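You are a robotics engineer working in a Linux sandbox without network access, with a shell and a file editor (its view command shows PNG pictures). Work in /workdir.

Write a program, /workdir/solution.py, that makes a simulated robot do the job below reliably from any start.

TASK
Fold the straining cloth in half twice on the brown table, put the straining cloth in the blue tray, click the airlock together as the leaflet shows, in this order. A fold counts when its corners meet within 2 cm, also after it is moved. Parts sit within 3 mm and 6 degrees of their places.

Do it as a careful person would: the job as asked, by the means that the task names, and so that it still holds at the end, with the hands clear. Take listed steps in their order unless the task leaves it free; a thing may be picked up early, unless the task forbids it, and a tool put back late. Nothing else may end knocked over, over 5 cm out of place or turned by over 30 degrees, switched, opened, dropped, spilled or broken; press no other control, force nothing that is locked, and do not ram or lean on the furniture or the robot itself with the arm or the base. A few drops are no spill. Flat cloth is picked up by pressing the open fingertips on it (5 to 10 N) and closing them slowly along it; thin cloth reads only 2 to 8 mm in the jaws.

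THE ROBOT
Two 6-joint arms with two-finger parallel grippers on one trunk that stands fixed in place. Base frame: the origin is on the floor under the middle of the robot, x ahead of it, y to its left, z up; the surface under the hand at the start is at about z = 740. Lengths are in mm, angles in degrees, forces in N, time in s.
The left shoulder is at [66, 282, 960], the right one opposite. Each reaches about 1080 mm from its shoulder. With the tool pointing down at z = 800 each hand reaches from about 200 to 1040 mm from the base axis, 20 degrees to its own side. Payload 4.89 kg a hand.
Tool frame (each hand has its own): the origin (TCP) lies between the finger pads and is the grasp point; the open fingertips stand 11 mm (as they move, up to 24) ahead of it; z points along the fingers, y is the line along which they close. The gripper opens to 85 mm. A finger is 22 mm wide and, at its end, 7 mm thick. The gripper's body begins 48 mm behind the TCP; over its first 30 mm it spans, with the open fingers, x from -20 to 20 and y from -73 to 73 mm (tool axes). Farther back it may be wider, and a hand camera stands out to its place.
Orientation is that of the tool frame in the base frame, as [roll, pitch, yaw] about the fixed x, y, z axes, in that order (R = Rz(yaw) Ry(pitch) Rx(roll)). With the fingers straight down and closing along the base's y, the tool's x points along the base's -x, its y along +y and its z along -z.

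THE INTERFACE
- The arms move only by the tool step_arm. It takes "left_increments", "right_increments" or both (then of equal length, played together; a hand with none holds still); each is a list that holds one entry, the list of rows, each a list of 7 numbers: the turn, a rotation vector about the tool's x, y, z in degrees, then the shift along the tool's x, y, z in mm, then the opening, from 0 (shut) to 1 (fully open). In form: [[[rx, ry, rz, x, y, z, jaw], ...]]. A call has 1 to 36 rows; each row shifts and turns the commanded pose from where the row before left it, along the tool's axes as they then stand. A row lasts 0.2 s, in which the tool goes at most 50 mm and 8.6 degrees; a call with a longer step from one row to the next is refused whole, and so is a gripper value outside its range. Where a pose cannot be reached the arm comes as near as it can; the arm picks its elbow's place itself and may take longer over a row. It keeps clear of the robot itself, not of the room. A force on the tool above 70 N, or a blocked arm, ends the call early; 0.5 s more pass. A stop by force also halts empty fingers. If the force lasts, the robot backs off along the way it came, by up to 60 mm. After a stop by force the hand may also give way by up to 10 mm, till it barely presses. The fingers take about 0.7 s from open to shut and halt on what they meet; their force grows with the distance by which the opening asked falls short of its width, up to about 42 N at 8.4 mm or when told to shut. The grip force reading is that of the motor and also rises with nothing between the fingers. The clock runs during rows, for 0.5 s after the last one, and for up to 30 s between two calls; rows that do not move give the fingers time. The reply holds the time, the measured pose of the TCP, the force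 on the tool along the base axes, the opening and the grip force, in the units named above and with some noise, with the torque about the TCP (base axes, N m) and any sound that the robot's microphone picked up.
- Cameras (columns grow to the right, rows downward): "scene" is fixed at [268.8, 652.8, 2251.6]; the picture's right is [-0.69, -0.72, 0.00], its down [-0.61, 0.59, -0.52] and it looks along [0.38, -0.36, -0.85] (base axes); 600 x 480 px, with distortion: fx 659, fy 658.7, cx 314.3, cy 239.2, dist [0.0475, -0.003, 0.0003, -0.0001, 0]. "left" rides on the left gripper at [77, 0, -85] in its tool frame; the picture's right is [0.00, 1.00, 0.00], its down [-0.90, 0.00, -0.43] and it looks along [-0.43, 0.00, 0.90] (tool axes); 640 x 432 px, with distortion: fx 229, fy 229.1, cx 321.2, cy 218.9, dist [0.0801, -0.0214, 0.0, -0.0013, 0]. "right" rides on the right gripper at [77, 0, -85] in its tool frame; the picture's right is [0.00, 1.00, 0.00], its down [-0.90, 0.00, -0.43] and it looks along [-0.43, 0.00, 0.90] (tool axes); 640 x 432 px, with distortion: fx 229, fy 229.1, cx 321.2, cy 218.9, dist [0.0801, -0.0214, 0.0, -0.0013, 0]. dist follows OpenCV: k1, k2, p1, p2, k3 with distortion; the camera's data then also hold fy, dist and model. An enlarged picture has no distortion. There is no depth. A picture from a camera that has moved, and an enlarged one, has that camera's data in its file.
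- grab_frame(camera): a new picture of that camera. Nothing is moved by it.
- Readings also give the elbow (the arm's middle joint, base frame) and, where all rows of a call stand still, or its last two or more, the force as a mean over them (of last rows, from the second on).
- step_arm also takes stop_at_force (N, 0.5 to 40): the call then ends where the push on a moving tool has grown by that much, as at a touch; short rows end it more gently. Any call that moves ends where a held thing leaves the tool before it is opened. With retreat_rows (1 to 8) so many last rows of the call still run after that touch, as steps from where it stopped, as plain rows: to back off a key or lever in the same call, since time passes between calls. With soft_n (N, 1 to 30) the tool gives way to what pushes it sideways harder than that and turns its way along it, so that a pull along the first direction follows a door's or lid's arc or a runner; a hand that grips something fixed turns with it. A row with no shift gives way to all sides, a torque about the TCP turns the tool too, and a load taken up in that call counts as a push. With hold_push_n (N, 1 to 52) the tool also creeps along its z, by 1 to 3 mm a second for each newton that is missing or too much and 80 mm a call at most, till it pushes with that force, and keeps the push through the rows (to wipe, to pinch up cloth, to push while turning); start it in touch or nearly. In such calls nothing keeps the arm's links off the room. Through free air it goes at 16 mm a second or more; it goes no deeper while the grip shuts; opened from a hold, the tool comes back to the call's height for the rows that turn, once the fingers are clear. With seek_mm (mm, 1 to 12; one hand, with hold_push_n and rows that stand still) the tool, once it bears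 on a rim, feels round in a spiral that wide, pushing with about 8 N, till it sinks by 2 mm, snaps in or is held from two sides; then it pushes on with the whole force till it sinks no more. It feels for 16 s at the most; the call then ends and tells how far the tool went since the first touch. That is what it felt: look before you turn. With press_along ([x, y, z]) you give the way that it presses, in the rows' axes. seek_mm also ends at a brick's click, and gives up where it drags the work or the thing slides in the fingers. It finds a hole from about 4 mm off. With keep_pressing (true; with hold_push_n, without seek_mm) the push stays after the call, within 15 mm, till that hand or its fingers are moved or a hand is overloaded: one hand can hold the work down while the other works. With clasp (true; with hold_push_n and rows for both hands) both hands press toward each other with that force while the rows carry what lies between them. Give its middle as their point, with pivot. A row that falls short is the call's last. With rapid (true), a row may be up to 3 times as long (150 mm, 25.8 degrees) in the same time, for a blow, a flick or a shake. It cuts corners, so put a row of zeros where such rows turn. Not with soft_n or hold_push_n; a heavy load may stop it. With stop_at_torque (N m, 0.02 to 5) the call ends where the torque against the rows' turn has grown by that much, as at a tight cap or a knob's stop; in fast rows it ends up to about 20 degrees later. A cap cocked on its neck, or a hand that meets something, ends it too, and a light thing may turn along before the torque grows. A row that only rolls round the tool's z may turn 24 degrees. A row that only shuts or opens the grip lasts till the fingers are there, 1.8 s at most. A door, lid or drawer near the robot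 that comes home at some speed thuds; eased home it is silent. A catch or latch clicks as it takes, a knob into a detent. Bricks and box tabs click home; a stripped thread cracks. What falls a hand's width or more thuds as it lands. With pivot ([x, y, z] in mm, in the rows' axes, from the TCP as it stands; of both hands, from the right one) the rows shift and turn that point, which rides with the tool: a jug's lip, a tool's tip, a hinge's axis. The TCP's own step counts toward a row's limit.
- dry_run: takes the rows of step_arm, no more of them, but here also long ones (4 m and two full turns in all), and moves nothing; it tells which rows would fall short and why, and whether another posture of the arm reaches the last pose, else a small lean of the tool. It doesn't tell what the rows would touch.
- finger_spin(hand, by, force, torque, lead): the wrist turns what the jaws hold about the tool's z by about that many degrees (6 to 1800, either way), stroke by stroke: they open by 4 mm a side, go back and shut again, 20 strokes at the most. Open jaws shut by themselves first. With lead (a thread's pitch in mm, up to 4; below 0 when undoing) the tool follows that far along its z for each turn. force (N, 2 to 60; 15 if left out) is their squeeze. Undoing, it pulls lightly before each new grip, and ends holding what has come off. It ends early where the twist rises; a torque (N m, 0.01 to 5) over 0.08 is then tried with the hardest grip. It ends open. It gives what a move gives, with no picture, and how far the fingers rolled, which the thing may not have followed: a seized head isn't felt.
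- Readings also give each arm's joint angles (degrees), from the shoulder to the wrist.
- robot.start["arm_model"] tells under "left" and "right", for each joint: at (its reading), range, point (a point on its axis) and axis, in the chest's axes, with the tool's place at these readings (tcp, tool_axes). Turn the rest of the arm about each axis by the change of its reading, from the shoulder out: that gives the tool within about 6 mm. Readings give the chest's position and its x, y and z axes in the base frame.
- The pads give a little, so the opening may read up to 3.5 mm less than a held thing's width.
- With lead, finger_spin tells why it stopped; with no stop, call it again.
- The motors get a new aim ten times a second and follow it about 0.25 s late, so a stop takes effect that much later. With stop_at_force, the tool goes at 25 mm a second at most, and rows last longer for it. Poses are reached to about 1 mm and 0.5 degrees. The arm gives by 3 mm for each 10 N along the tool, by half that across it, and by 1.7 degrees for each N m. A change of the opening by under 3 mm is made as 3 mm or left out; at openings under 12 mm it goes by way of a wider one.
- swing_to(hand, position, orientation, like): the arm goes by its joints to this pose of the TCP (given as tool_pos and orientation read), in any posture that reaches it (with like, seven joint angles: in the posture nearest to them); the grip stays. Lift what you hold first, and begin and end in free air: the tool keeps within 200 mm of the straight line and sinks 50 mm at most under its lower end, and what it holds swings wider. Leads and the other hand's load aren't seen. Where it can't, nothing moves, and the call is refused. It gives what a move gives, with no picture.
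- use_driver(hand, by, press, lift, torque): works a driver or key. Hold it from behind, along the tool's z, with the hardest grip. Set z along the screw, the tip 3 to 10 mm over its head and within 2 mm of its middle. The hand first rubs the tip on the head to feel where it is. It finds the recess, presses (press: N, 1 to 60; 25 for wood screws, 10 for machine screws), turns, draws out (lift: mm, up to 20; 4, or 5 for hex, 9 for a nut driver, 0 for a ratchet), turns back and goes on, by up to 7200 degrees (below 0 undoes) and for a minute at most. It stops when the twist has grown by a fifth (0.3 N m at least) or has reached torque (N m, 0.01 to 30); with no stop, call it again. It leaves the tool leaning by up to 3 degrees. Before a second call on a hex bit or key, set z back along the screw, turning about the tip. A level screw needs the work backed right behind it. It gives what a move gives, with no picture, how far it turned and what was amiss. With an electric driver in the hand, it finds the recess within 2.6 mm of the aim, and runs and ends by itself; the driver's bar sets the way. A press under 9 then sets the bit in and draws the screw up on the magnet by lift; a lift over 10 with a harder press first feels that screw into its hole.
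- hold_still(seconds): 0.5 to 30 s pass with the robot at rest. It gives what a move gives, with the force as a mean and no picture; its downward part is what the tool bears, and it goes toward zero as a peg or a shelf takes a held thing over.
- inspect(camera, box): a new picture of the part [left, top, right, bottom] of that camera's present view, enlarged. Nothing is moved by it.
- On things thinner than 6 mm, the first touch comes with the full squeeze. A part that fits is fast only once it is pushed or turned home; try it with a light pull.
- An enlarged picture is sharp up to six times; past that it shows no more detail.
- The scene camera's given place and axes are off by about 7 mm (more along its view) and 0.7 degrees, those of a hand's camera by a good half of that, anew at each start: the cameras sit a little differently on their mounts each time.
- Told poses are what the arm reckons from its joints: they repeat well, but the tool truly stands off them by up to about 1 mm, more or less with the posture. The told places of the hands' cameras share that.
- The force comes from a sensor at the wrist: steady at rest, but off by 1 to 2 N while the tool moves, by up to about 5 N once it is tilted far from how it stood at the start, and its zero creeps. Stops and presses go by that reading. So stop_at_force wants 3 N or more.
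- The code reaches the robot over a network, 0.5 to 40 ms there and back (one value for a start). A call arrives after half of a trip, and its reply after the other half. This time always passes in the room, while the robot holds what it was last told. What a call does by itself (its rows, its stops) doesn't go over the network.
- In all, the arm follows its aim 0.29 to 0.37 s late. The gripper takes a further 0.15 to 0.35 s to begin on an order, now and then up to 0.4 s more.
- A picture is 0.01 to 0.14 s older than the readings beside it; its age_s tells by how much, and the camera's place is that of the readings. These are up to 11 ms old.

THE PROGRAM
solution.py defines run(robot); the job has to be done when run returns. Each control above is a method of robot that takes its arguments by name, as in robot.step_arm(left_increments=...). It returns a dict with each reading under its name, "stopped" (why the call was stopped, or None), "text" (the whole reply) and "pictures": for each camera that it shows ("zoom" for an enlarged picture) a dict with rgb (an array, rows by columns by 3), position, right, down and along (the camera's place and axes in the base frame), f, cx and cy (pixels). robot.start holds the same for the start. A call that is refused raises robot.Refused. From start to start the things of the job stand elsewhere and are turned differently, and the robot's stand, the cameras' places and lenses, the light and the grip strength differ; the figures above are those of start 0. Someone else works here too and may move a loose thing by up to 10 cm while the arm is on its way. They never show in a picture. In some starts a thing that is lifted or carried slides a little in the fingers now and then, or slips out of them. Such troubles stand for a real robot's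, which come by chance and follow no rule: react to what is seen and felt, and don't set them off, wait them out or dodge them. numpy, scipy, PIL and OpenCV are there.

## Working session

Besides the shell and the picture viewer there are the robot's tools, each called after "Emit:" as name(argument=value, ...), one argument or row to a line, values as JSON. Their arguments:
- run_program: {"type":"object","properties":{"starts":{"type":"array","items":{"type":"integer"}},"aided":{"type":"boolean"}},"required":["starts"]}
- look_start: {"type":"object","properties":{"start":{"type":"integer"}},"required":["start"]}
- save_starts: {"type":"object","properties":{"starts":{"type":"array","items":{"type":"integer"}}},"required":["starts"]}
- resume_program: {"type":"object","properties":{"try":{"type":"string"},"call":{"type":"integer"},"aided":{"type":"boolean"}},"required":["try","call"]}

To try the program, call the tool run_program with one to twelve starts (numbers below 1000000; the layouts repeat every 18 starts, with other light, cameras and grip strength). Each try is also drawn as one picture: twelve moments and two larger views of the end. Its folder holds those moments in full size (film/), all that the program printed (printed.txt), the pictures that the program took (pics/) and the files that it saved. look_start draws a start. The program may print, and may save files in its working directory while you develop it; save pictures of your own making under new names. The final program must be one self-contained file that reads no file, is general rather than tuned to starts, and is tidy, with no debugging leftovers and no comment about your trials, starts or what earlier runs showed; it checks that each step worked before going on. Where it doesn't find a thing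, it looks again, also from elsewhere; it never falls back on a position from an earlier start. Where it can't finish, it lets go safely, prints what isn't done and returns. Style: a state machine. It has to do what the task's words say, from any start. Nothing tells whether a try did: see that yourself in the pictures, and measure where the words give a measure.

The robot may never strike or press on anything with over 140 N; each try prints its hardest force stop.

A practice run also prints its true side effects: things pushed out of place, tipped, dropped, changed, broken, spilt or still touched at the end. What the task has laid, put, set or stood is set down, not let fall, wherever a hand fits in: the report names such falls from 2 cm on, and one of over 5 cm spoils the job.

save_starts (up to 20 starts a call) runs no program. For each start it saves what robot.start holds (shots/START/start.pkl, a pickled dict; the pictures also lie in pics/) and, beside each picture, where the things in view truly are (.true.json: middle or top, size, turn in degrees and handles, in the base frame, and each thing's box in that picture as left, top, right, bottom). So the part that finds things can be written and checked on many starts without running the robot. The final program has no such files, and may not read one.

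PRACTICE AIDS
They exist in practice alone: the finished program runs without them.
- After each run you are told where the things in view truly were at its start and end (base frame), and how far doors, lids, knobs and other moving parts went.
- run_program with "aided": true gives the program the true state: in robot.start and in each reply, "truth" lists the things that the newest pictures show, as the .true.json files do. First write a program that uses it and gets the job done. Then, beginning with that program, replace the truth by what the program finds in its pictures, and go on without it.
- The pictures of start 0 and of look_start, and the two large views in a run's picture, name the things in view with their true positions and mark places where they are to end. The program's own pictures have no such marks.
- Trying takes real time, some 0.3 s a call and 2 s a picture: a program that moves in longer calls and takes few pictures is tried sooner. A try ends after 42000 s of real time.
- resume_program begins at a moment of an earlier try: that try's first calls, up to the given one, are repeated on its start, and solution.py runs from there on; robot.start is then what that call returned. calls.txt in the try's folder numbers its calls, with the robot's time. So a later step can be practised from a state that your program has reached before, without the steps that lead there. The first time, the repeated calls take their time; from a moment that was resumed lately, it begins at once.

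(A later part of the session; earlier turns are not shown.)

```bash
cd /workdir && sed -n 561,1060p solution.py
```

```text
    inner, outer = (middles[:, None] + (BELL.radius + by) * RAYS for by in (-0.5, 0.5))
    steps = [plan.sample(image, outer) - plan.sample(image, inner) for image in (plan.green, 2 * plan.coolness)]
    return middles[np.minimum(np.hypot(*steps), 0.1).mean(1).argmax()]


def filled_share(view, place, radius, foot, top):
    """How much of the outline that an upright part would have there shows something other than wood."""
    plan = Plan.around(view, vec(place, (foot + top) / 2), 75, 1)
    inside = plan.hidden_by([cylinder(place, radius - 3, top - 2, foot + 2)]) & plan.seen
    return np.mean(abs(plan.warmth[inside]) > 0.07)


def clutter_beside(plan, place, yaw, jaw):
    """How much of the ground that open fingers need on both sides of a part shows something other than wood."""
    ground = [[place + turned((along, side * (jaw / 2 + out)), yaw) for along in range(-14, 15, 4)]
              for side in (-1, 1) for out in range(8, 25, 4)]
    return plan.sample(abs(plan.warmth) > 0.12, np.array(ground)).mean()


def mount_error(sightings, z):
    """How a camera sits off its told mount, from where one thing at height z appeared in several views.
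    Gives the error and the largest disagreement that is left."""
    def misses(unknown):
        views = [View(view.picture, view.tool_axes, unknown[:6]) for view, _ in sightings]
        rays = [view.axes.T @ (vec(place, z) - view.position) for view, place in sightings]
        return np.ravel([new.shadow(new.position + new.axes @ ray, z) - unknown[6:] for new, ray in zip(views, rays)])

    spread = vec(3, 3, 3, 0.3, 0.3, 0.3)
    fit = least_squares(lambda unknown: vec(misses(unknown) / 0.3, unknown[:6] / spread),
                        vec(np.zeros(6), sightings[-1][1]))
    return fit.x[:6], abs(misses(fit.x)).max()


# ---------------------------------------------------------------- the cloth's outline

class Edge:
    """A stretch of the outline between two of its corners, named as seen from outside the cloth."""

    def __init__(self, outline, i, j):
        self.left, self.right = outline.corner(i), outline.corner(j)
        self.middle, self.length = (self.left + self.right) / 2, norm(self.right - self.left)
        self.inward = left_of(unit(self.right - self.left))
        offsets = (outline.stretch(i, j) - self.left) @ self.inward
        self.clean = abs(offsets).max() < 16 and all(abs(outline.turn[k] - 88) < 26 for k in (i, j))
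        squareness = sum(0.5 * min(outline.sharp[k], 75) - 0.6 * abs(outline.turn[k] - 90) for k in (i, j))
        # How much it looks like one of the cloth's own edges; those facing the robot were drawn out last.
        self.merit = min(self.length, 315) - 1.5 * max(0, -offsets.min() - 8) + squareness + 45 * self.inward[0]


class Outline:
    """The cloth's outline, counterclockwise, a point for each mm."""

    def __init__(self, points):
        points = points if cv2.contourArea(points, True) > 0 else points[::-1]
        points = gaussian_filter1d(points.astype(float), 1.5, axis=0, mode='wrap')
        run = np.r_[0, np.cumsum(np.linalg.norm(np.diff(points, axis=0), axis=1))]
        self.points = np.stack([np.interp(np.arange(run[-1]), run, points[:, k]) for k in (0, 1)], -1)
        self.cover = area(self.points) / CLOTH ** 2
        self.turn, self.sharp = self.bend(28), self.bend(9)
        pointed = self.turn + 0.5 * self.sharp
        self.corners = [i for i in np.flatnonzero(self.turn > 38)
                        if pointed[i] >= pointed.take(range(i - 22, i + 23), mode='wrap').max()]

    def bend(self, span):
        before, after = (sign * (np.roll(self.points, -sign * span, 0) - self.points) @ [1, 1j] for sign in (-1, 1))
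        return np.angle(after * before.conj(), deg=True)

    def stretch(self, i, j):
        return self.points.take(range(i, i + (j - i) % len(self.points) + 1), axis=0, mode='wrap')

    def corner(self, i):
        """Where the two sides at a corner meet."""
        sides = [self.stretch(i - 32, i - 6), self.stretch(i + 6, i + 32)]
        normals = np.array([np.linalg.svd(side - side.mean(0))[2][1] for side in sides])
        meet = np.linalg.lstsq(normals, [n @ side.mean(0) for n, side in zip(normals, sides)], rcond=None)[0]
        return meet if norm(meet - self.points[i]) < 7 else self.points[i]

    def outermost(self, way):
        """The corner that lies farthest along a direction."""
        return self.corner(int(np.argmax(self.points @ way)))

    def edges(self, shortest=140):
        pairs = [(i, j) for i in self.corners for j in self.corners
                 if shortest < norm(self.points[i] - self.points[j]) < CLOTH + 22
                 and (j - i) % len(self.points) < 0.55 * len(self.points)]
        return sorted((Edge(self, i, j) for i, j in pairs), key=lambda edge: -edge.merit)

    def front(self):
        """The best edge of those that face the robot, or None."""
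        return next((edge for edge in self.edges() if edge.inward[0] > 0.75), None)

    def is_oblong(self, length, width):
        sides = bounding_box(self.points)[2:]
        return area(self.points) > 0.86 * sides[0] * sides[1] and abs(vec(sides) - (length, width)).max() < 27

    def depth(self, place):
        return cv2.pointPolygonTest(np.float32(self.points), (float(place[0]), float(place[1])), True)

    def pinch_spot(self, corner, across, opening):
        """The place nearest to a corner at which both open fingertips stand on the cloth."""
        feet = [a * (opening / 2 + 4) * across + b * left_of(across) for a in (-1, 1) for b in (-7, 7)]
        steps = sorted((vec(a, b) for a in range(-90, 91, 3) for b in range(-90, 91, 3)), key=norm)
        for spot in corner + np.array(steps):
            if self.depth(spot) > 8 and all(self.depth(spot + foot) >= 5 for foot in feet):
                return spot
        return centroid(self.points)


def find_cloth(view, low, high, solids=(), least=6000, z=TABLE + 2):
    """The outline of the largest beige patch."""
    plan = Plan(view, low, high, z)
    beige = plan.pale & (plan.warmth > -0.42) & ~plan.hidden_by(solids)
    return next((Outline(outline) for outline in plan.outlines(beige)[:1] if area(outline) > least), None)


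# ---------------------------------------------------------------- at the table

TRAVEL = TABLE + 215               # fingertips at this height pass over everything
REST = {'left': Pose((640, 330, 990), -20), 'right': Pose((640, -400, 990), 0)}
# Each hand's share of the table, and the places from which its camera looks over it.
REGION = {'left': ((560, -20), (1140, 570)), 'right': ((560, -620), (1180, 110))}
LOOKOUTS = {'left': (Pose((770, 230, 1105)), Pose((690, 100, 1060)), Pose((820, 340, 1060)),
                     Pose((920, 430, 1000), 150), Pose((900, 130, 1000), 130)),
            'right': (Pose((820, -260, 1105)), Pose((780, -80, 1060)), Pose((860, -440, 1060)))}


class Bench:
    """What is known of the table, and how the hands look for things and get about."""

    def __init__(self, robot):
        self.arms = Arms(robot)
        self.camera = {hand: Camera(self.arms, hand) for hand in HANDS}
        self.place = {}            # where each thing was last seen

    def travel(self, height=TRAVEL, **goals):
        """Take hands up, across and down to their goals."""
        def above(hand, pose):
            return in_reach(hand, pose.at_height(max(pose.tip[2], height)))

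        ways = {hand: [above(hand, self.arms.pose(hand)), above(hand, goal), goal] for hand, goal in goals.items()}
        if any(norm(self.arms.pose(hand).tip - goal.tip) + abs(self.arms.pose(hand).yaw - goal.yaw) > 3
               or goal.jaw not in (None, self.arms.jaw[hand]) for hand, goal in goals.items()):
            self.arms.move(ways)

    def use(self, hand, goal):
        """Take one hand to a goal, with the other out of its way."""
        self.travel(**{other: REST[other] for other in HANDS if other != hand})
        self.travel(**{hand: goal})

    def search(self, hand, name, find, back=0):
        """Look over a hand's share of the table from one lookout after another, until find gives something."""
        for lookout in LOOKOUTS[hand]:
            self.use(hand, in_reach(hand, lookout.moved(-back, 0, 0)))
            found = find(self.camera[hand].look(*REGION[hand], TABLE), *REGION[hand])
            if found is not None:
                return found
        raise Trouble(f'the {name} is not to be seen')

    def look_down(self, hand, place, height, radius, find, turn=0, aside=(0, 0)):
        """Look at a place from above, with the hand turned that far; gives the view and what find makes of it."""
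        if norm(place[:2] - self.place['jar']) < 230:
            height = max(height, CAP.seated + 12 + CAMERA_UP - place[2])
        self.use(hand, self.camera[hand].hover(place + vec(aside, 0), height, bearing(hand, place) + turn))
        view = self.camera[hand].look_at(place, radius)
        return view, find(view, place[:2] - radius, place[:2] + radius)

    def locate(self, hand, name, z, radius, find, height, turn=0):
        """Where a thing is now, seen from close by. Someone may have moved it since it was last seen."""
        for reach, turn in ((0, turn), (115, turn), (0, turn), (115, 45), (0, 45), (115, -45), (0, -45)):
            place = vec(self.place[name], z)
            found = self.look_down(hand, place, height, radius + reach, find, turn)[1]
            if found is not None:
                self.place[name] = found
                if not reach and norm(found - place[:2]) < 20:
                    return found
        raise Trouble(f'the {name} is not where it was')

    def calibrate(self, hand, name, z, radius, find, height):
        """Find how a camera sits on its hand by looking at one thing from several heights and sides."""
        self.camera[hand].error = np.zeros(6)
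        place = vec(self.place[name], z)
        sightings = [self.look_down(hand, place, height + up, radius, find, SIDE[hand] * turn, aside)
                     for up, turn, aside in ((120, 0, (-60, -130 * SIDE[hand])), (180, 0, (0, 0)),
                                             (0, -90, (0, 0)), (0, 0, (0, 0)), (0, 90, (0, 0)))]
        sightings = [sighting for sighting in sightings if sighting[1] is not None]
        if len(sightings) < 4:
            raise Trouble(f'the {name} was lost from sight')
        error, disagreement = mount_error(sightings, z)
        if disagreement > 1.5:
            raise Trouble(f'the views of the {name} disagree')
        self.camera[hand].error = error

    def locate_edge(self):
        for y in (-30, 60, -120):
            edge = self.look_down('right', vec(600, y, TABLE), 330, 80, find_table_edge, -bearing('right', (600, y)))[1]
            if edge is not None:
                return edge
        raise Trouble("the table's edge is not to be seen")

    def locate_tray(self):
        return self.search('right', 'tray', find_tray, back=55)

    def locate_jar(self, bare):
        """The hand is turned so that what it holds hangs over the open table beside the jar."""
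        return self.locate('left', 'jar', LID_TOP, 75, lambda *scene: find_jar(*scene, bare), 215, -90)

    def locate_block(self):
        """The middle of the chamber that stands in the block."""
        def find(view, low, high):
            block = find_block(view, low, high, self.solids('jar'))
            close = block is not None and norm(block - (low + high) / 2) < 20
            return find_chamber(view, block) if close else block

        return self.locate('left', 'block', CHAMBER_TOP, 85, find, 240)

    def free_spot(self, spots):
        """The first of these spots that shows only wood."""
        def find(view, *_):
            return next((spot for spot in spots for plan in [Plan.around(view, vec(spot, TABLE), 32, 1)]
                         if plan.seen.all() and np.mean(abs(plan.warmth) > 0.12) < 0.01), None)

        return self.search('right', 'free spot', find)

    def obstacles(self, *names):
        shapes = {'jar': [(JAR_RADIUS, LID_TOP), (CAP.radius, CAP.seated)],
                  'block': [(BLOCK_RADIUS, BLOCK_TOP), (CHAMBER.radius, CHAMBER_TOP)],
                  'bell': [(BELL.radius, TABLE + BELL.length)]}
        return [(self.place[name], radius, top) for name in names for radius, top in shapes[name]]

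    def solids(self, *names, margin=5):
        return [cylinder(centre, radius + margin, top + 2) for centre, radius, top in self.obstacles(*names)]

    def clearance(self, pose, *names):
        """How far a hand in that pose stays from these things."""
        points = pose.hull()
        return min(np.maximum(np.linalg.norm(points[:, :2] - centre, axis=1) - radius, points[:, 2] - top).min()
                   for centre, radius, top in self.obstacles(*names))


# ---------------------------------------------------------------- handling the cloth

BITE = 19.0                        # how much of an overhanging edge goes between the fingers
INSET = 16.0                       # how far from a corner the middle of the fingers takes it
HELD = 0.8                         # the jaws read more than this with cloth between them
FOUR_LAYERS = 2.3                  # and more than this with the twice folded cloth


class ClothWork:
    """Ways of moving the cloth. It is laid out along a line that runs away from the robot."""

    def __init__(self, bench, edge):
        self.bench, self.arms, self.edge = bench, bench.arms, edge
        self.hold = {}             # for each hand that has the cloth: its y and its yaw

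    @property
    def limit(self):
        """The cloth has to stay to the right of this y."""
        return min(self.bench.place['jar'][1] - JAR_RADIUS - 15, self.bench.place['block'][1] - BLOCK_RADIUS)

    @property
    def line(self):
        return float(np.clip(self.limit - 190, -150, -70))

    @property
    def half_span(self):
        return (self.hold['left'][0] - self.hold['right'][0]) / 2

    def see(self):
        """The cloth's outline."""
        low, high = (self.edge - 25, -400), (1010, 170)
        for x, aside in ((775, -60), (720, 10), (820, -150)):
            self.bench.travel(left=REST['left'], right=Pose((x, self.line + aside, 1076), jaw=OPEN))
            view = self.bench.camera['right'].look(low, high, TABLE)
            outline = find_cloth(view, low, high, self.bench.solids('jar', 'block', 'bell'))
            if outline:
                return outline
        raise Trouble('the cloth is not to be seen')

    def see_corners(self):
        """The left and right corners of the end that lies near the table's edge, while the other is held up."""
        corners = []
        for hand, (y, _) in self.hold.items():
            low, high = (self.edge + 2, y - 80), (self.edge + 95, y + 70)
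            view = self.bench.camera[hand].look(low, high, TABLE)
            outline = find_cloth(view, low, high, self.bench.solids('jar', 'block'), least=600)
            if not outline:
                raise Trouble("the cloth's lower end is not to be seen")
            corners.append(outline.outermost(vec(-1, SIDE[hand])))
        return corners

    def check_hold(self):
        for hand in self.hold:
            if self.arms.width(hand) < HELD:
                raise Trouble(f'the {hand} hand has no cloth')

    def carry(self, *stations, step=35):
        """Take the cloth through stations: the way from the table's edge, the height and the fingers' forward lean."""
        self.arms.move({hand: [in_reach(hand, Pose((self.edge + x, y, TABLE + z), yaw, (lean, 0)), toward(0))
                               for x, z, lean in stations] for hand, (y, yaw) in self.hold.items()}, step=step)

    def release(self, opening, *shifts):
        """Open the jaws a little and wipe the fingers out of the cloth."""
        hands, self.hold = list(self.hold), {}
        self.arms.grip(hands, opening)
        self.arms.move({hand: [in_reach(hand, self.arms.pose(hand).moved(x, 0, z), toward(0)) for x, z in shifts]
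                        for hand in hands}, step=10)

    def draw_on(self, end):
        """Draw the hanging cloth onto the table over its edge, which strokes it flat, and let go."""
        self.carry((-50, 70, 0), (-5, 28, 0), (end - 90, 22, 0), (end - 25, 14, 0), (end, 7, 0))
        self.release(22, (22, 1), (22, 45))

    def pull_taut(self):
        """Part the hands until the cloth that hangs between them is straight."""
        poses = {hand: self.arms.pose(hand) for hand in HANDS}
        slack = min(80, 180 - norm(poses['left'].tip - poses['right'].tip) / 2)
        self.arms.touch({hand: [pose.moved(0, SIDE[hand] * slack, 0)] for hand, pose in poses.items()}, 3, step=4)
        self.centre_hold(norm(self.arms.pose('left').tip - self.arms.pose('right').tip) / 2 - 6)
        self.carry((-50, poses['left'].tip[2] - TABLE, 0))

    def centre_hold(self, half):
        """Centre the hands on the line, as far as that keeps the left one and its camera off the jar."""
        middle = min(self.line, self.limit - half - (40 if self.hold['left'][1] > 0 else 100))
        self.hold = {hand: (middle + SIDE[hand] * half, yaw) for hand, (_, yaw) in self.hold.items()}

    def pinch_pose(self, hand, outline, corner, other, yaw, opening):
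        """A pose for a pinch as near to a corner as the jar and the chamber allow, or None."""
        for inset in range(0, 91, 15):
            spot = outline.pinch_spot(corner + inset * unit(other - corner), toward(yaw + 90), opening)
            pose = Pose(vec(spot, TABLE + 20), yaw, jaw=opening)
            out = bearing(hand, spot)
            if abs(yaw - out) > 162 or not any(reachable(hand, pose.but(lean=by * toward(out))) for by in (0, 10, 20)):
                return None
            pose = in_reach(hand, pose).standing(TABLE + 2.5)
            if self.bench.clearance(pose, 'jar', 'block') > 10:
                return pose
        return None

    def plan_pinch(self, outline, edges, opening):
        """Poses that pinch both ends of the first of these edges that the hands can take, closing across it."""
        for edge in edges:
            for left, right in ((edge.left, edge.right), (edge.right, edge.left)):
                facing = heading(left_of(right - left))
                for sides in ((90, 90), (-90, 90), (90, -90))[edge.length < 220:2 + (edge.length > 300)]:
                    poses = {hand: self.pinch_pose(hand, outline, corner, other, facing + side, opening)
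                             for hand, corner, other, side in zip(HANDS, (left, right), (right, left), sides)}
                    if abs(facing) < 115 and all(poses.values()) and self.arms.can_move(
                            {hand: [in_reach(hand, pose.at_height(TRAVEL)), pose] for hand, pose in poses.items()}):
                        return poses
        raise Trouble('no edge of the cloth is within reach')

    def pinch(self, poses):
        """Press the open fingertips on the cloth and close them slowly along it."""
        self.bench.travel(**{hand: pose.moved(0, 0, 50) for hand, pose in poses.items()})
        self.arms.move({hand: [pose.moved(0, 0, z) for z in (20, 7, 0)] for hand, pose in poses.items()})
        for hand, pose in poses.items():
            self.arms.press(hand, 7, [pose.jaw, *np.linspace(pose.jaw, 12, int(pose.jaw - 7) // 5), 0, 0, 0, 0])
        self.arms.move({hand: [self.arms.pose(hand).moved(0, 0, 28)] for hand in poses}, step=15)
        if min(map(self.arms.width, poses)) < HELD:
            self.arms.move({hand: [pose.moved(0, 0, 6)] for hand, pose in poses.items()}, step=15)
            raise Trouble('a pinch came up empty')

    def hang(self, height):
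        """Lift the pinched cloth and bring it round till it hangs before the table's edge."""
        poses = {hand: self.arms.pose(hand) for hand in HANDS}
        span = (poses['left'].tip - poses['right'].tip)[:2]
        start, turn, half = poses['right'].tip[:2] + span / 2, wrap(90 - heading(span)), norm(span) / 2 - 2
        self.hold = {hand: (pose.tip[1], 90 * np.sign(pose.yaw + turn)) for hand, pose in poses.items()}
        self.centre_hold(half)
        goal = vec(self.edge - 50, self.hold['right'][0] + half)

        def pose_at(hand, gone, turned_by, raised):
            tip = start + gone * (goal - start) + SIDE[hand] * half * unit(turned(span, turned_by * turn))
            yaw = poses[hand].yaw + turned_by * (self.hold[hand][1] - poses[hand].yaw)
            return in_reach(hand, Pose(vec(tip, TABLE + raised * height), yaw))

        stages = ((0, 0, 0.45), (0.15, 0.25, 0.75), (0.3, 0.5, 0.85), (0.45, 0.75, 0.92), (0.6, 1, 1), (1, 1, 1))
        self.arms.move({hand: [pose_at(hand, *stage) for stage in stages] for hand in HANDS})

    def slide(self, spots, yaw, opening, layers, pivot, track):
        """Press open hands on the cloth and move it as one piece: the pivot goes through places, with turns."""
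        def poses_at(place, turn):
            return {hand: in_reach(hand, Pose(vec(place + turned(spot - pivot, turn), TABLE), yaw + turn, jaw=opening))
                    .standing(TABLE + layers + 1) for hand, spot in spots.items()}

        poses = poses_at(pivot, 0)
        self.bench.travel(**{**REST, **{hand: pose.moved(0, 0, 25) for hand, pose in poses.items()}})
        self.arms.move({hand: [pose.moved(0, 0, 7), pose] for hand, pose in poses.items()})
        self.arms.grip(spots, *[opening] * 4, hold_push_n=4)
        sunk = {hand: self.arms.pose(hand).tip[2] - pose.tip[2] for hand, pose in poses.items()}
        self.arms.move({hand: [poses_at(*stage)[hand].moved(0, 0, sunk[hand]) for stage in track] for hand in spots},
                       step=14, hold_push_n=4)
        self.arms.move({hand: [self.arms.pose(hand).moved(*shift) for shift in ((0, 0, 20), (-20, 0, 110))]
                        for hand in spots}, step=25)

    def tow(self, spots, middle, inward, y, opening, layers, overhang=BITE + 2):
        """Slide the cloth till the side with that middle stands out over the table's edge, centred on y."""
        way, turn = vec(self.edge - overhang, y) - middle, -heading(inward)
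        track = [(middle + share * way, share * turn) for share in (0.25, 0.5, 0.75, 1)]
        self.slide(spots, heading(inward), opening, layers, middle, track)

    def take_overhang(self, hold, layers):
        """Scoop up the side that droops over the table's edge with the lower fingers, and take it by its faces."""
        def lower_tip_at(y, yaw, x, z, jaw, lean=62):
            pose = Pose((self.edge + x, y, TABLE + z), yaw, (lean, 0), jaw)
            return pose.moved(*(jaw / 2 * np.insert(toward(lean), 1, 0) + tip_short(jaw) * pose.axes[:, 2]))

        def approach(hand, y, yaw):
            return [Pose((self.edge - 25, y + 25 * SIDE[hand], TABLE + 150), yaw, jaw=64),
                    Pose((self.edge - 60, y + 12 * SIDE[hand], TABLE + 90), yaw, (35, 0), 64),
                    lower_tip_at(y, yaw, -68, -27, 64, 58), lower_tip_at(y, yaw, -30, -27, 64)]

        def scoop(y, yaw):
            stations = ((-14, -27, 64), (-4, -26, 64), (-8, -14, 54), (-9, -4, 42), (-4, -1, 28))
            return [lower_tip_at(y, yaw, *station) for station in stations] + [
                Pose((self.edge - 3, y, TABLE + 2 + layers / 2), yaw, (62, 0), 14)]

        ways = {hand: approach(hand, *each) for hand, each in hold.items()}
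        self.bench.travel(TABLE + 150, **{hand: way[0] for hand, way in ways.items()})
        self.arms.move({hand: way[1:] for hand, way in ways.items()})
        self.arms.move({hand: scoop(*each) for hand, each in hold.items()}, step=4)
        self.arms.grip(hold, 0)
        for hand in 2 * list(hold):
            if self.arms.width(hand) > 4 + layers:     # the edge stands across the jaws: tilt it up and close again
                self.arms.grip([hand], 26)
                self.arms.go(hand, self.arms.pose(hand).moved(-3, 0, 5), step=3)
                self.arms.grip([hand], 0)
        if not all(HELD < self.arms.width(hand) < 4 + layers for hand in hold):
            self.arms.grip(hold, 64)
            self.arms.move({hand: way[::-1] for hand, way in ways.items()})
            raise Trouble('the overhanging side was not taken flat')
        self.hold = hold

    def take_front(self, middle, inward, width, layers, y):
        """Tow the cloth to the table's edge and take both ends of the side that faces the robot."""
        if width > 0.75 * CLOTH:
            spots = {hand: middle + 48 * inward + SIDE[hand] * (width / 2 - 50) * left_of(inward) for hand in HANDS}
            self.tow(spots, middle, inward, y, 56, layers)
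            yaws = {'left': 90, 'right': 90}
        else:                      # room for one hand on the cloth; side by side, the cameras have to point apart
            self.tow({'right': middle + 48 * inward}, middle, inward, y, OPEN, layers)
            yaws = {'left': -90, 'right': 90}
        self.take_overhang({hand: (y + SIDE[hand] * (width / 2 - INSET), yaw) for hand, yaw in yaws.items()}, layers)

    def hang_front(self):
        """Lift the held side till the cloth hangs before the table."""
        self.carry((-4, 30, 58), (-10, 120, 40), (-35, 260, 15), (-50, CLOTH + 20, 0), step=45)
        self.check_hold()

    def drape(self):
        """Draw the lower half onto the table and bring the held half back over it; gives the lower corners."""
        self.carry((-50, 80, 0), (-5, 32, 0), (165, 35, 0), (CLOTH - BITE, 85, 0))
        # Coming back low keeps the bend beyond the middle; the last pull rolls it into its place.
        self.carry((270, 108, 0), (210, 118, 8), (170, 106, 18), (138, 84, 28), step=25)
        self.check_hold()
        return self.see_corners()

    def lay_end(self, middle, inward, stations):
        """Bring the held side down till its middle lies there; stations are the way in from it, height and lean."""
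        aside = self.half_span * left_of(inward)
        self.arms.move({hand: [in_reach(hand, Pose(vec(middle + SIDE[hand] * aside + x * inward, TABLE + z), yaw,
                                                   (lean, 0)), toward(0))
                               for x, z, lean in stations] for hand, (_, yaw) in self.hold.items()}, step=15)

    def close_fold(self, middle, inward, layers):
        """Lay the held end on the lower one and draw the fingers out from under it."""
        self.lay_end(middle, inward, ((BITE + 54, 60, 38), (BITE + 28, 38, 46), (BITE + 11, 22, 50),
                                      (BITE + layers, 13 + layers, 50)))
        self.release(14 + layers, (-42, 4), (-60, 56))

    def put_down(self):
        """Lay down the cloth from wherever the hands have it."""
        if self.hold:
            self.arms.move({hand: [in_reach(hand, pose.at_height(max(pose.tip[2], TABLE + 200)))]
                            for hand in self.hold for pose in [self.arms.pose(hand)]})
            self.carry((-50, 340, 0))
            self.draw_on(290)


# ---------------------------------------------------------------- handling the airlock's parts

def astride(place, z, yaw, lean, jaw):
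    """A pose with a finger on each side of an upright part, their lowest corner at z; they lean along the yaw."""
    return Pose(vec(place + 0.2 * lean * toward(yaw), z), yaw, lean * toward(yaw), jaw).standing(z)


def lean_for(hand, place, z):
    """The least outward lean with which a hand gets astride a place, up to that height."""
    for lean in range(0, 50, 2):
        if reachable(hand, astride(place, z, bearing(hand, place), lean, 20)):
            return lean
    raise Trouble(f'the {hand} hand cannot reach {np.round(place)}')


class PartWork:
    """Ways of moving the airlock's parts."""

    def __init__(self, bench):
        self.bench, self.arms = bench, bench.arms
        self.grasp = None          # the hand that holds a part, how the part lay, and the pose in which it was taken
```

```bash
cd /workdir && sed -n 1061,1360p solution.py
```

```text
    def finder(self, find, part):
        return lambda *scene: find(*scene, part, self.bench.solids('jar', 'block', margin=2))

    def look_closely(self, hand, part):
        """How a part lies near its last place. Far out, the camera gets above it only with the hand turned round."""
        bench, z = self.bench, TABLE + 10
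        turn = 150 * SIDE[hand] * (norm(bench.place[part.name] - ARM_AXIS[hand][:2]) > 860)
        place = bench.locate(hand, part.name, z, 55, self.finder(find_part, part), 240, turn)
        lie = bench.look_down(hand, vec(place, z), 240, 55, self.finder(find_lie, part), turn)[1]
        if not lie and part is CHAMBER:
            raise Trouble('it is not to be seen how the chamber lies')
        return lie or Lie(part, place)

    def locate(self, hand, part):
        """Where a part is and how it lies. The chamber has no place of its own while it stands in its block."""
        try:
            if part.name in self.bench.place:
                return self.look_closely(hand, part)
            return Lie(part, self.bench.locate_block())
        except Trouble:
            self.find_again(part)
            raise

    def find_again(self, part):
        """Search the whole table for a part that has got far from its place."""
        known = dict(self.bench.place)
        for hand in ('right', 'left'):
            with suppress(Trouble):
                self.bench.place[part.name] = self.bench.search(hand, part.name, self.finder(find_part, part))
                return self.look_closely(hand, part)
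        self.bench.place = known
        raise Lost(f'the {part.name} is not on the table')

    def plan_grip(self, hand, lie, z, least_lean):
        """The plainest pose astride a part that keeps clear of the things round it, or None."""
        def clearance(pose):
            return self.bench.clearance(pose.but(jaw=pose.jaw + 22), 'jar', *['block'] * (lie.foot == TABLE))

        part, out = lie.part, bearing(hand, lie.place)
        ways = {out + turn: 2 * part.radius for turn in range(-150, 151, 15)}      # for each yaw, the jaws' opening
        if lie.tilt == 90:         # by its sides, or by its ends if it has no stem
            ways = {out + wrap(lie.pointing + turn - out): part.length if turn % 180 else 2 * part.radius
                    for turn in range(0, 360, 180 if part.stem else 90)}
        clutter = dict.fromkeys(ways, 0)
        if lie.foot == TABLE:
            ground = vec(lie.place, TABLE + 10)
            plan = Plan.around(self.bench.camera[hand].look_at(ground, 60), ground, 60, 1)
            clutter = {yaw: clutter_beside(plan, lie.place, yaw, jaw) for yaw, jaw in ways.items()}
        costs = {pose: 300 * clutter[yaw] + lean + abs(yaw - out) / 4 + 10 * max(0, 20 - clearance(pose))
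                 for yaw, jaw in ways.items() for lean in range(least_lean, max(least_lean, 44) + 1, 2)
                 for pose in [astride(lie.place, z, yaw, lean, jaw)]
                 if reachable(hand, pose.moved(0, 0, 40)) and clearance(pose) > 3}
        return min(costs, key=costs.get, default=None)

    def holding(self):
        if self.grasp and self.arms.width(self.grasp[0]) < self.grasp[2].jaw - 3:
            self.grasp = None
        return self.grasp is not None

    def take(self, hand, lie, pose):
        """Make sure that a part is still under the fingers, close on it and lift it clear."""
        part, wide = lie.part, pose.but(jaw=pose.jaw + 22)
        self.bench.travel(**{hand: in_reach(hand, wide.at_height(lie.top + 12))})
        view = self.bench.camera[hand].look_at(vec(lie.place, (lie.foot + lie.top) / 2), 75)
        core = min(part.radius, part.length / 2) if lie.tilt == 90 else part.radius
        if filled_share(view, lie.place, core, lie.foot, lie.top) < 0.8:
            raise Trouble(f'the {part.name} has been moved')
        if self.arms.touch({hand: [wide]}, 5, step=5):
            raise Trouble(f'the fingers met something on their way to the {part.name}')
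        self.arms.grip([hand], pose.jaw - 5.5)
        if abs(self.arms.width(hand) - pose.jaw) > 2.5:
            self.arms.grip([hand], wide.jaw)
            raise Trouble(f'the {part.name} was missed')
        self.grasp = hand, lie, pose
        self.arms.go(hand, in_reach(hand, pose.moved(0, 0, 40).but(jaw=None)), step=10)

    def bring(self, *poses):
        """Carry the held part over these poses, low unless the jar or the block is near, and set it down."""
        hand, lie, taken = self.grasp
        way = [pose.moved(0, 0, 40) for pose in (taken, *poses)]
        if any(self.bench.clearance(a.blend(b, k / 20), 'jar', 'block') < 20
               for a, b in zip(way, way[1:]) for k in range(21)):
            way = [pose.at_height(TRAVEL + 20) for pose in way]
        self.arms.go(hand, *(in_reach(hand, pose.but(jaw=None)) for pose in way), step=30)
        if not self.holding():
            raise Trouble(f'the {lie.part.name} has slipped from the fingers')
        self.set_down(poses[-1])

    def set_down(self, pose):
        """Lower the held part till it stands, and let go."""
        hand, pose = self.grasp[0], pose.but(jaw=None)
        self.arms.go(hand, pose.moved(0, 0, 12), step=15)
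        self.arms.touch({hand: [pose.moved(0, 0, -2)]}, 3)
        self.let_go()

    def let_go(self):
        (hand, _, taken), self.grasp = self.grasp, None
        self.arms.grip([hand], taken.jaw + 16)
        self.arms.go(hand, in_reach(hand, self.arms.pose(hand).moved(0, 0, 45)), step=15)

    def draw_out(self, hand, lie):
        """Take a part that is too far off, or too near the jar, by the ends of the fingers and slide it back."""
        part, out = lie.part, bearing(hand, lie.place)
        opening = min(OPEN, 26 + (np.hypot(2 * part.radius, part.length) if lie.tilt == 90 else 2 * part.radius))
        poses = [Pose(vec(lie.place, 0), out + turn, 48 * toward(out + turn), opening).standing(TABLE + 7)
                 for turn in sorted(range(-150, 151, 15), key=abs)]
        pose = max(poses, key=lambda pose: (reachable(hand, pose), min(self.bench.clearance(pose, 'jar', 'block'), 8)))
        if lie.foot != TABLE or self.bench.clearance(pose, 'jar', 'block') < 2:
            raise Trouble(f'there is no room to take the {part.name}')
        near, before = (pose.moved(*(-back * toward(pose.yaw)), 0) for back in (75, 110))
        self.bench.use(hand, before)
        self.arms.touch({hand: [pose]}, 5, step=5)
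        self.arms.grip([hand], 2 * part.radius - 5.5)
        self.arms.go(hand, near.but(jaw=None), step=8)
        self.arms.grip([hand], opening)
        self.arms.go(hand, before, before.moved(0, 0, 50), step=15)
        self.bench.place[part.name] = near.tip[:2]

    def move(self, hand, part, spot, via=()):
        """Set a part on another spot; one that lies on its side is turned toward the heading for tipping it up."""
        for _ in range(3):
            lie = self.locate(hand, part)
            z = max(TABLE + 3, lie.top - 25)
            here = self.plan_grip(hand, lie, z, lean_for(hand, spot, z + 45))
            if here:
                break
            self.draw_out(hand, lie)
        else:
            raise Trouble(f'the {part.name} is out of reach')

        def at(goal, turn):
            return astride(goal, z, bearing(hand, goal) + turn, norm(here.lean), here.jaw)

        def drawbacks(pose):
            wanted = here.yaw + TIPPING - lie.pointing if lie.tilt == 90 else bearing(hand, spot)
            return (not reachable(hand, pose.moved(0, 0, 40)), self.bench.clearance(pose, 'jar') < 15,
                    abs(wrap(pose.yaw - wanted)))

        there = min((at(spot, turn) for turn in range(-120, 121, 4)), key=drawbacks)
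        self.take(hand, lie, here)
        self.bring(*(at(point, 0) for point in via), there)
        self.bench.place[part.name] = spot

    def tip_over(self, lie):
        """Take a fallen part by its sides with the left hand and swing the hand over it by a quarter turn; gives how it
        then lies. The chamber cannot stand on its stem, so it stays in the hand."""
        part, along = lie.part, toward(lie.pointing)
        before = (lie.top - TABLE) / 2     # the height of its middle
        after = part.radius + part.length / 2 - before
        ahead, up = min(2 if lie.tilt == 90 else 6, after - 8), max(11.5 - before, -6)
        tip = vec(lie.place - ahead * along, TABLE + before + up)
        pose = Pose(tip, wrap(lie.pointing), -60 * along, 2 * part.radius)
        self.take('left', lie, pose)
        if part is not CHAMBER or lie.tilt == 180:
            self.bring(pose.but(lean=30 * along).at_height(TABLE + after - ahead))
        return lie._replace(place=pose.tip[:2] + up * along, tilt=lie.tilt - 90)

    def hover_on(self, home):
        """Bring the left fingertips over a part on the jar, ready to touch it in that pose."""
        self.arms.go('left', in_reach('left', home.moved(0, 0, 30).but(jaw=None)))
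        self.arms.grip(['left'], home.jaw)

    def nudge(self, part, place, goal):
        """Slide a loose part on the jar to a goal close by, with the fingertips lightly on its top.
        Leaning fingertips touch with their rear edge alone, which goes on the trailing side so as not to tip it."""
        out = bearing('left', place)
        spot = place + toward(out) * (11 + 6 * unit(place - goal) @ toward(out))
        lean = lean_for('left', spot, part.seated + 12)
        home = Pose(vec(spot if lean else place, 0), out, lean * toward(out), 0).standing(part.seated)
        self.hover_on(home)
        self.arms.go('left', home.moved(0, 0, 5), step=10)
        if self.arms.touch({'left': [home.moved(0, 0, -3)]}, 3, step=1):
            there = self.arms.pose('left').moved(*(goal - place), 0)
            self.arms.go('left', there, there, there, step=1, hold_push_n=3)
        self.arms.go('left', self.arms.pose('left').moved(0, 0, 12), step=2)

    def put_back(self):
        """Return a held part to where it was taken from."""
        if self.holding():
            hand, _, pose = self.grasp
            self.bench.travel(TRAVEL + 20, **{hand: in_reach(hand, pose.moved(0, 0, 40).but(jaw=None))})
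            self.set_down(pose)


# ---------------------------------------------------------------- the job

FOLDING, LAYING, TIDYING, CLICKING = STEPS = ('folding the cloth twice', 'laying it in the tray',
                                              'putting the tray back', 'clicking the airlock together')
MOST_VISITS = 25                   # to any one state
TRAY_ASIDE = vec(128, -488)        # the tray waits here, x from the table's edge, while the cloth needs the room
PARKING = [vec(x, y) for y in (-490, -555) for x in (905, 975, 1045)]
# Where the cloth has been, from the table's edge and the cloth's line: spots that both hands reach,
# and those of them with room to tip a part up.
HANDING_SPOTS = (240, 70), (175, 60), (105, 60)
TIPPING_SPOTS = (105, 60), (175, 60)


class Job:
    """The state machine. Each state does one step and gives the next state."""

    def __init__(self, robot):
        self.bench = Bench(robot)
        self.arms, self.parts, self.cloth = self.bench.arms, PartWork(self.bench), None
        self.tray_home = self.outline = self.last_spread = None
        self.folds, self.tray_fetched = 0, False
        self.loose = [CHAMBER, BELL, CAP]
        self.undone = set(STEPS)

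    # Getting ready

    def survey(self):
        bench, place = self.bench, self.bench.place
        place['jar'] = bench.search('left', 'jar', lambda *scene: find_jar(*scene, True))
        bench.calibrate('left', 'jar', LID_TOP, 70, lambda *scene: find_jar(*scene, True), 190)
        bench.locate_jar(True)
        place['block'] = bench.search('left', 'block', lambda *scene: find_block(*scene, bench.solids('jar')))
        place['cap'] = bench.search('right', 'cap', self.parts.finder(find_part, CAP))
        bench.calibrate('right', 'cap', TABLE + CAP.length / 2, 50, self.parts.finder(find_part, CAP), 260)
        place['bell'] = bench.search('right', 'bell', self.parts.finder(find_part, BELL))
        self.cloth = ClothWork(bench, bench.locate_edge())
        return self.shift_tray

    def slide_tray(self, middle, angle):
        """Take the tray by its near wall and slide it, along the front of the table for the way across."""
        def at(place, turn):
            return Pose(vec(place - (TRAY / 2 - 2) * toward(turn), TABLE + 12), turn + 90)

        for _ in range(3):
            now, turn = self.bench.locate_tray()
            if norm(now - middle) < 12 and abs(turn - angle) < 5:
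                return
            self.bench.use('right', at(now, turn).moved(0, 0, 22).but(jaw=26))
            if self.arms.touch({'right': [at(now, turn)]}, 5):
                raise Trouble("the fingers met something at the tray's wall")
            self.arms.grip(['right'], 0)
            if self.arms.width('right') < HELD:
                raise Trouble("the tray's wall was missed")
            self.tray_home = self.tray_home or (now, turn)
            front = self.cloth.edge + TRAY_ASIDE[0]
            self.arms.go('right', at(vec(front, now[1]), 0), at(vec(front, middle[1]), 0), at(middle, angle), step=15)
            self.arms.grip(['right'], 16)
            self.arms.go('right', at(middle, angle).moved(0, 0, 40), step=15)
        raise Trouble('the tray does not stay where it is put')

    def shift_tray(self):
        self.tray_fetched = False
        self.slide_tray(TRAY_ASIDE + (self.cloth.edge, 0), 0)
        return self.park_parts

    def park_parts(self):
        """Take the bell and the cap out of the way of the cloth and the tray."""
        for part in (BELL, CAP):
            x, y = self.bench.place[part.name]
            if x - part.radius < self.cloth.edge + (375 if y > self.cloth.line - 220 else 270):
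                self.parts.move('right', part, self.bench.free_spot(PARKING))
        return self.assess_cloth

    # The cloth

    def assess_cloth(self):
        """Choose the next step from the way the cloth lies."""
        outline = self.outline = self.cloth.see()
        if outline.points[:, 0].min() < self.cloth.edge - 4:
            return self.pull_in
        if self.folds == 2 and outline.is_oblong(CLOTH / 2, CLOTH / 2):
            self.undone.discard(FOLDING)
            return self.put_in_tray if self.tray_fetched else self.fetch_tray
        self.undone.add(FOLDING)
        if self.tray_fetched:
            return self.shift_tray
        if self.folds and outline.is_oblong(CLOTH, CLOTH / 2):
            return self.second_fold if abs(bounding_box(outline.points)[1]) < 25 else self.turn_strip
        self.folds = 0
        front = outline.front()
        if front and front.clean and front.length > CLOTH - 10 and outline.cover > 0.72:
            return self.first_fold
        if front and front.length > 250 and outline.cover > 0.6 and self.last_spread == self.spread_by_pinch:
            return self.spread_by_front
        return self.spread_by_pinch

    def pull_in(self):
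        """Slide cloth that stands out over the table's edge back onto it, by its far side."""
        (_, right), (far, left) = np.percentile(self.outline.points, (3, 97), axis=0)
        across = {'left': left - 60, 'right': right + 60} if left - right > 290 else {'right': (left + right) / 2}
        spots = {hand: self.outline.pinch_spot(vec(far - 60, y), toward(90), 56) for hand, y in across.items()}
        self.cloth.slide(spots, 0, 56, 2 ** self.folds, spots['right'], [(spots['right'] + (40, 0), 0)])
        return self.assess_cloth

    def spread_by_pinch(self):
        """Pinch both ends of an edge and lay the cloth out from them."""
        edges, heaped = self.outline.edges(), self.outline.cover < 0.35
        if self.last_spread == self.spread_by_front:
            edges.sort(key=lambda edge: abs(edge.inward[0]) > 0.75)
        self.last_spread = self.spread_by_pinch
        self.cloth.pinch(self.cloth.plan_pinch(self.outline, edges[:6], 36 if heaped else 48))
        self.cloth.hang(350)
        self.cloth.pull_taut()
        self.cloth.draw_on(285 if heaped else 305)
        return self.assess_cloth
```

```bash
cd /workdir && sed -n 1361,1627p solution.py
```

```text
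    def spread_by_front(self):
        """Lay the cloth out anew from the corners of its front side."""
        self.last_spread, front = self.spread_by_front, self.outline.front()
        self.cloth.take_front(front.middle, front.inward, front.length, 1, self.cloth.line)
        self.cloth.hang_front()
        self.cloth.pull_taut()
        self.cloth.draw_on(CLOTH - 8)
        return self.assess_cloth

    def first_fold(self):
        """Take the front side of the spread cloth and fold it onto the opposite one."""
        cloth, front = self.cloth, self.outline.front()
        self.last_spread = self.spread_by_front
        cloth.take_front(front.middle, front.inward, front.length, 1, cloth.line)
        cloth.hang_front()
        left, right = cloth.drape()
        if norm(left - right) < CLOTH - 12:
            raise Trouble('a lower corner of the cloth is turned in')
        inward = left_of(unit(right - left))
        cloth.close_fold((left + right) / 2, inward, 1)
        self.outline = cloth.see()
        if ((self.outline.points - left) @ inward).min() < -20 and self.outline.front():
            return self.spread_by_front    # the upper layer stands out too far: open the fold by it
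        self.folds = 1
        return self.assess_cloth

    def turn_strip(self):
        """Turn the once folded cloth on the table till one of its ends faces the robot."""
        middle, angle, _, _ = bounding_box(self.outline.points)
        along = toward(angle % 180)
        across, turn, y = -left_of(along), 180 - angle % 180, self.cloth.line
        track = [(vec(self.cloth.edge + toward(gone) @ (CLOTH / 4, CLOTH / 2) + max(0, gone - 75), y),
                  turn * gone / 90) for gone in range(15, 91, 15)]
        spots = {'left': middle + 112 * along + 22 * across, 'right': middle - 112 * along - 38 * across}
        self.cloth.slide(spots, 70 - turn, 56, 2, middle, track)
        return self.assess_cloth

    def front_side(self):
        """The middle of the folded cloth's side that faces the robot, the way in from it, and its length."""
        middle, angle, _, _ = bounding_box(self.outline.points)
        inward = toward(wrap(angle, 90))
        depth, across = ((self.outline.points - middle) @ way for way in (inward, left_of(inward)))
        right, left = np.percentile(across[depth < depth.min() + 65], (3, 97))
        front = np.median(depth[(depth < 0) & (across > right + 10) & (across < left - 10)])
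        return middle + front * inward + (left + right) / 2 * left_of(inward), inward, left - right

    def second_fold(self):
        """Take the near end of the strip and fold it onto the other; the corners are on the right of both."""
        cloth = self.cloth
        if not cloth.hold:
            cloth.take_front(*self.front_side(), 2, cloth.line + 20)
        cloth.hang_front()
        left, right = cloth.drape()
        along = unit(left - right)
        cloth.close_fold(right + (cloth.half_span + INSET) * along, -left_of(along), 2)
        self.folds = 2
        return self.assess_cloth

    def fetch_tray(self):
        """Bring the tray up beside the folded cloth, where both hands reach it."""
        beside = self.outline.points[:, 1].min() - TRAY / 2 - 30
        self.slide_tray(vec(self.cloth.edge + TRAY_ASIDE[0], beside), 0)
        self.tray_fetched = True
        return self.assess_cloth

    def put_in_tray(self):
        """Take the folded cloth by the side that has its corners and lay it in the tray, crease first."""
        cloth = self.cloth
        middle, inward, width = self.front_side()
        tray, angle = self.bench.locate_tray()
        cloth.take_front(middle, inward, width, 4, middle[1])
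        if self.arms.width('right') < FOUR_LAYERS:
            return self.second_fold        # only one end of the strip was caught, so its ends do not meet
        cloth.carry((-4, 30, 58), (25, 110, 45), (80, 185, 38), step=25)
        cloth.check_hold()
        # The crease lands a little too far in, so that the last pull draws all layers straight.
        cloth.lay_end(tray - 80 * toward(angle), toward(angle),
                      ((164, 185, 38), (182, 168, 38), (152, 142, 40), (102, 96, 43), (56, 50, 44), (BITE + 14, 26, 44),
                       (BITE + 2, 20, 44)))
        cloth.release(18, (-22, 10), (-45, 55))
        return self.check_tray

    def check_tray(self):
        """See that the cloth lies within the tray's walls; else slide it to the middle."""
        tray, angle = self.bench.locate_tray()
        outline = self.outline = self.bench.search(
            'right', 'cloth', lambda view, *_: find_cloth(view, tray - 200, tray + 200), back=55)
        if not outline.is_oblong(CLOTH / 2, CLOTH / 2):
            return self.empty_tray
        if max(abs((outline.points - tray) @ toward(angle + turn)).max() for turn in (0, 90)) > TRAY / 2 - 3:
            middle = centroid(outline.points)
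            self.cloth.slide({'right': middle + 30 * unit(tray - middle)}, angle, 56, 8, middle, [(tray, 0)])
            return self.check_tray
        self.undone.discard(LAYING)
        return self.hand_over

    def empty_tray(self):
        """The folds have come undone: lay the cloth back on the table."""
        self.undone.add(FOLDING)
        self.cloth.pinch({'right': Pose(vec(centroid(self.outline.points), 0), 90, jaw=48).standing(TABLE + 8)})
        self.cloth.hold = {'right': (self.cloth.line, 90)}
        self.cloth.put_down()
        return self.shift_tray

    def return_tray(self):
        if self.tray_home:
            self.slide_tray(*self.tray_home)
        self.undone.discard(TIDYING)
        return self.take_part

    # The airlock

    def spots(self, offsets):
        return [vec(self.cloth.edge + x, self.cloth.line + y) for x, y in offsets]

    def far_from_left(self, part):
        return part.name in self.bench.place and norm(self.bench.place[part.name] - ARM_AXIS['left'][:2]) > 930

    def hand_over(self):
        """Bring the loose parts well within the left hand's reach, by a way that leads round the tray."""
        for part in filter(self.far_from_left, self.loose[::-1]):
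            spot = self.bench.free_spot(self.spots(HANDING_SPOTS))
            corner = vec(self.cloth.edge + 320, self.cloth.line - 20)
            y = self.bench.place[part.name][1]
            self.parts.move('left' if y > 0 else 'right', part, spot, [corner] * int(y < corner[1]))
        return self.return_tray

    def check_jar(self):
        """See whether the jar still stands where it did."""
        self.bench.locate_jar(False)
        return self.take_part

    def take_part(self):
        """Pick up the next part with the lean that the left hand will need over the jar."""
        part = self.loose[0]
        if self.far_from_left(part):
            return self.hand_over
        lie = self.parts.locate('left', part)
        if lie.tilt:
            return self.stand_up
        pose = self.parts.plan_grip('left', lie, lie.top - part.bite, lean_for('left', self.bench.place['jar'], TRAVEL))
        if not pose:
            self.parts.draw_out('left', lie)
            return self.take_part
        self.parts.take('left', lie, pose)
        return self.seat_part

    def stand_up(self):
        """Lay a fallen part on an open spot with the right heading, then tip it till it is upright."""
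        lie, spots = self.parts.locate('left', self.loose[0]), self.spots(TIPPING_SPOTS)
        placed = any(norm(lie.place - spot) < 30 for spot in spots)
        if lie.tilt and not (placed and abs(wrap(lie.pointing - TIPPING)) < 15):
            self.parts.move('left', lie.part, lie.place if placed else self.bench.free_spot(spots))
            return self.stand_up
        while lie.tilt:
            lie = self.parts.tip_over(lie)
        return self.seat_part

    def seat_part(self):
        """Lower the held part into its place on the jar and let go."""
        if not self.parts.holding():
            return self.take_part
        _, (part, _, tilt, _), taken = self.parts.grasp
        lean = tilt - norm(taken.lean) if tilt else norm(taken.lean)   # the lean at which the held part is upright
        jar = self.bench.locate_jar(part is CHAMBER)
        lowest = part.seated - part.bite if part is not BELL else CHAMBER.seated + 1
        home = astride(jar, lowest, bearing('left', jar), lean, 2 * part.radius).but(jaw=None)
        above = home.moved(0, 0, part.entry + 8)
        self.arms.go('left', in_reach('left', above.moved(0, 0, 18)), above, step=20)
        if not self.arms.touch({'left': [home.moved(0, 0, -5)]}):
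            raise Trouble(f'nothing bears the {part.name}')
        entered = home.tip[2] + min(2 + part.entry / 2, 8)
        for force, options in ((9, {}), (12, {'seek_mm': 6})):
            if self.arms.pose('left').tip[2] > entered:
                self.arms.press('left', force, [self.arms.jaw['left']] * 6, **options)
        if self.arms.pose('left').tip[2] > entered:
            raise Trouble(f'the {part.name} did not go in')
        if not self.parts.holding():
            return self.take_part
        self.bench.place['jar'] = jar + (self.arms.pose('left').tip - home.tip)[:2]
        self.parts.let_go()
        return self.check_bell if part is BELL else self.press_part

    def check_bell(self):
        """See that the bell is in the chamber. It sits loose, so it is slid to the middle if it stands off it."""
        for _ in range(5):
            jar = self.bench.locate_jar(False)
            bell = find_seated_bell(self.bench.camera['left'].look_at(vec(jar, BELL.seated), 30), jar)
            if bell is None:
                return self.press_part
            if norm(bell - jar) < 2:
                break
            self.parts.nudge(BELL, bell, jar)
        return self.next_part

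    def press_part(self):
        """Press the part home with the fingertips, and feel that its top is where it belongs."""
        part, jar = self.loose[0], self.bench.place['jar']
        out, lean = bearing('left', jar), lean_for('left', jar, part.seated + 15)
        home = astride(jar + min(lean, 8) * toward(out), part.seated, out, lean, part.pressed_at)
        self.parts.hover_on(home)
        if not self.arms.touch({'left': [home.moved(0, 0, -5)]}) or self.arms.pose('left').tip[2] < home.tip[2] - 2:
            return self.take_part          # it is not on the jar
        for force in (12,) if part is BELL else (20, 30, 40, 50):
            if 'snap' not in self.arms.heard:
                self.arms.press('left', force, [part.pressed_at] * 7)
        self.arms.go('left', home.moved(0, 0, 6))
        self.arms.touch({'left': [home.moved(0, 0, -5)]}, 3, step=1)
        proud = self.arms.pose('left').tip[2] - home.tip[2]
        self.arms.go('left', in_reach('left', home.moved(0, 0, 35)))
        if 'snap' not in self.arms.heard and proud > 1.8:
            raise Trouble(f'the {part.name} did not go home')
        return self.next_part

    def next_part(self):
        self.loose.pop(0)
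        self.arms.heard = ''
        return self.take_part if self.loose else self.finish

    def finish(self):
        self.bench.travel(**REST)
        self.undone.discard(CLICKING)
        return None

    # Trouble

    def after_trouble(self, state, trouble):
        """Make things safe, and give the state from which to try again."""
        self.let_go()
        if state in (self.pull_in, self.spread_by_pinch, self.spread_by_front, self.first_fold, self.turn_strip,
                     self.second_fold, self.put_in_tray):
            return self.assess_cloth
        if state not in (self.take_part, self.stand_up, self.seat_part):
            return state
        # A part that is not on the table may have fallen into its place.
        return self.press_part if isinstance(trouble, Lost) else self.check_jar

    def let_go(self):
        """Put down whatever is held, and take the hands out of the way."""
        if self.cloth:
            self.cloth.put_down()
        self.parts.put_back()
        for hand in HANDS:
            self.arms.grip([hand], max(self.arms.jaw[hand], 20))
        self.bench.travel(**REST)


def run(robot):
    job, mishaps = Job(robot), (Trouble, robot.Refused, ValueError, cv2.error)
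    state, visits = job.survey, Counter()
    try:
        while state:
            visits[state] += 1
            if visits[state] > MOST_VISITS:
                raise Trouble(f'{state.__name__} has been tried too often')
            try:
                state = state()
            except mishaps as trouble:
                print(f'{state.__name__}: {trouble}')
                state = job.after_trouble(state, trouble)
    except mishaps as trouble:
        print(f'giving up: {trouble}')
        for step in (job.let_go, job.return_tray, job.let_go):
            with suppress(*mishaps):
                step()
    print('not done: ' + ', '.join(step for step in STEPS if step in job.undone) if job.undone else 'done')
```

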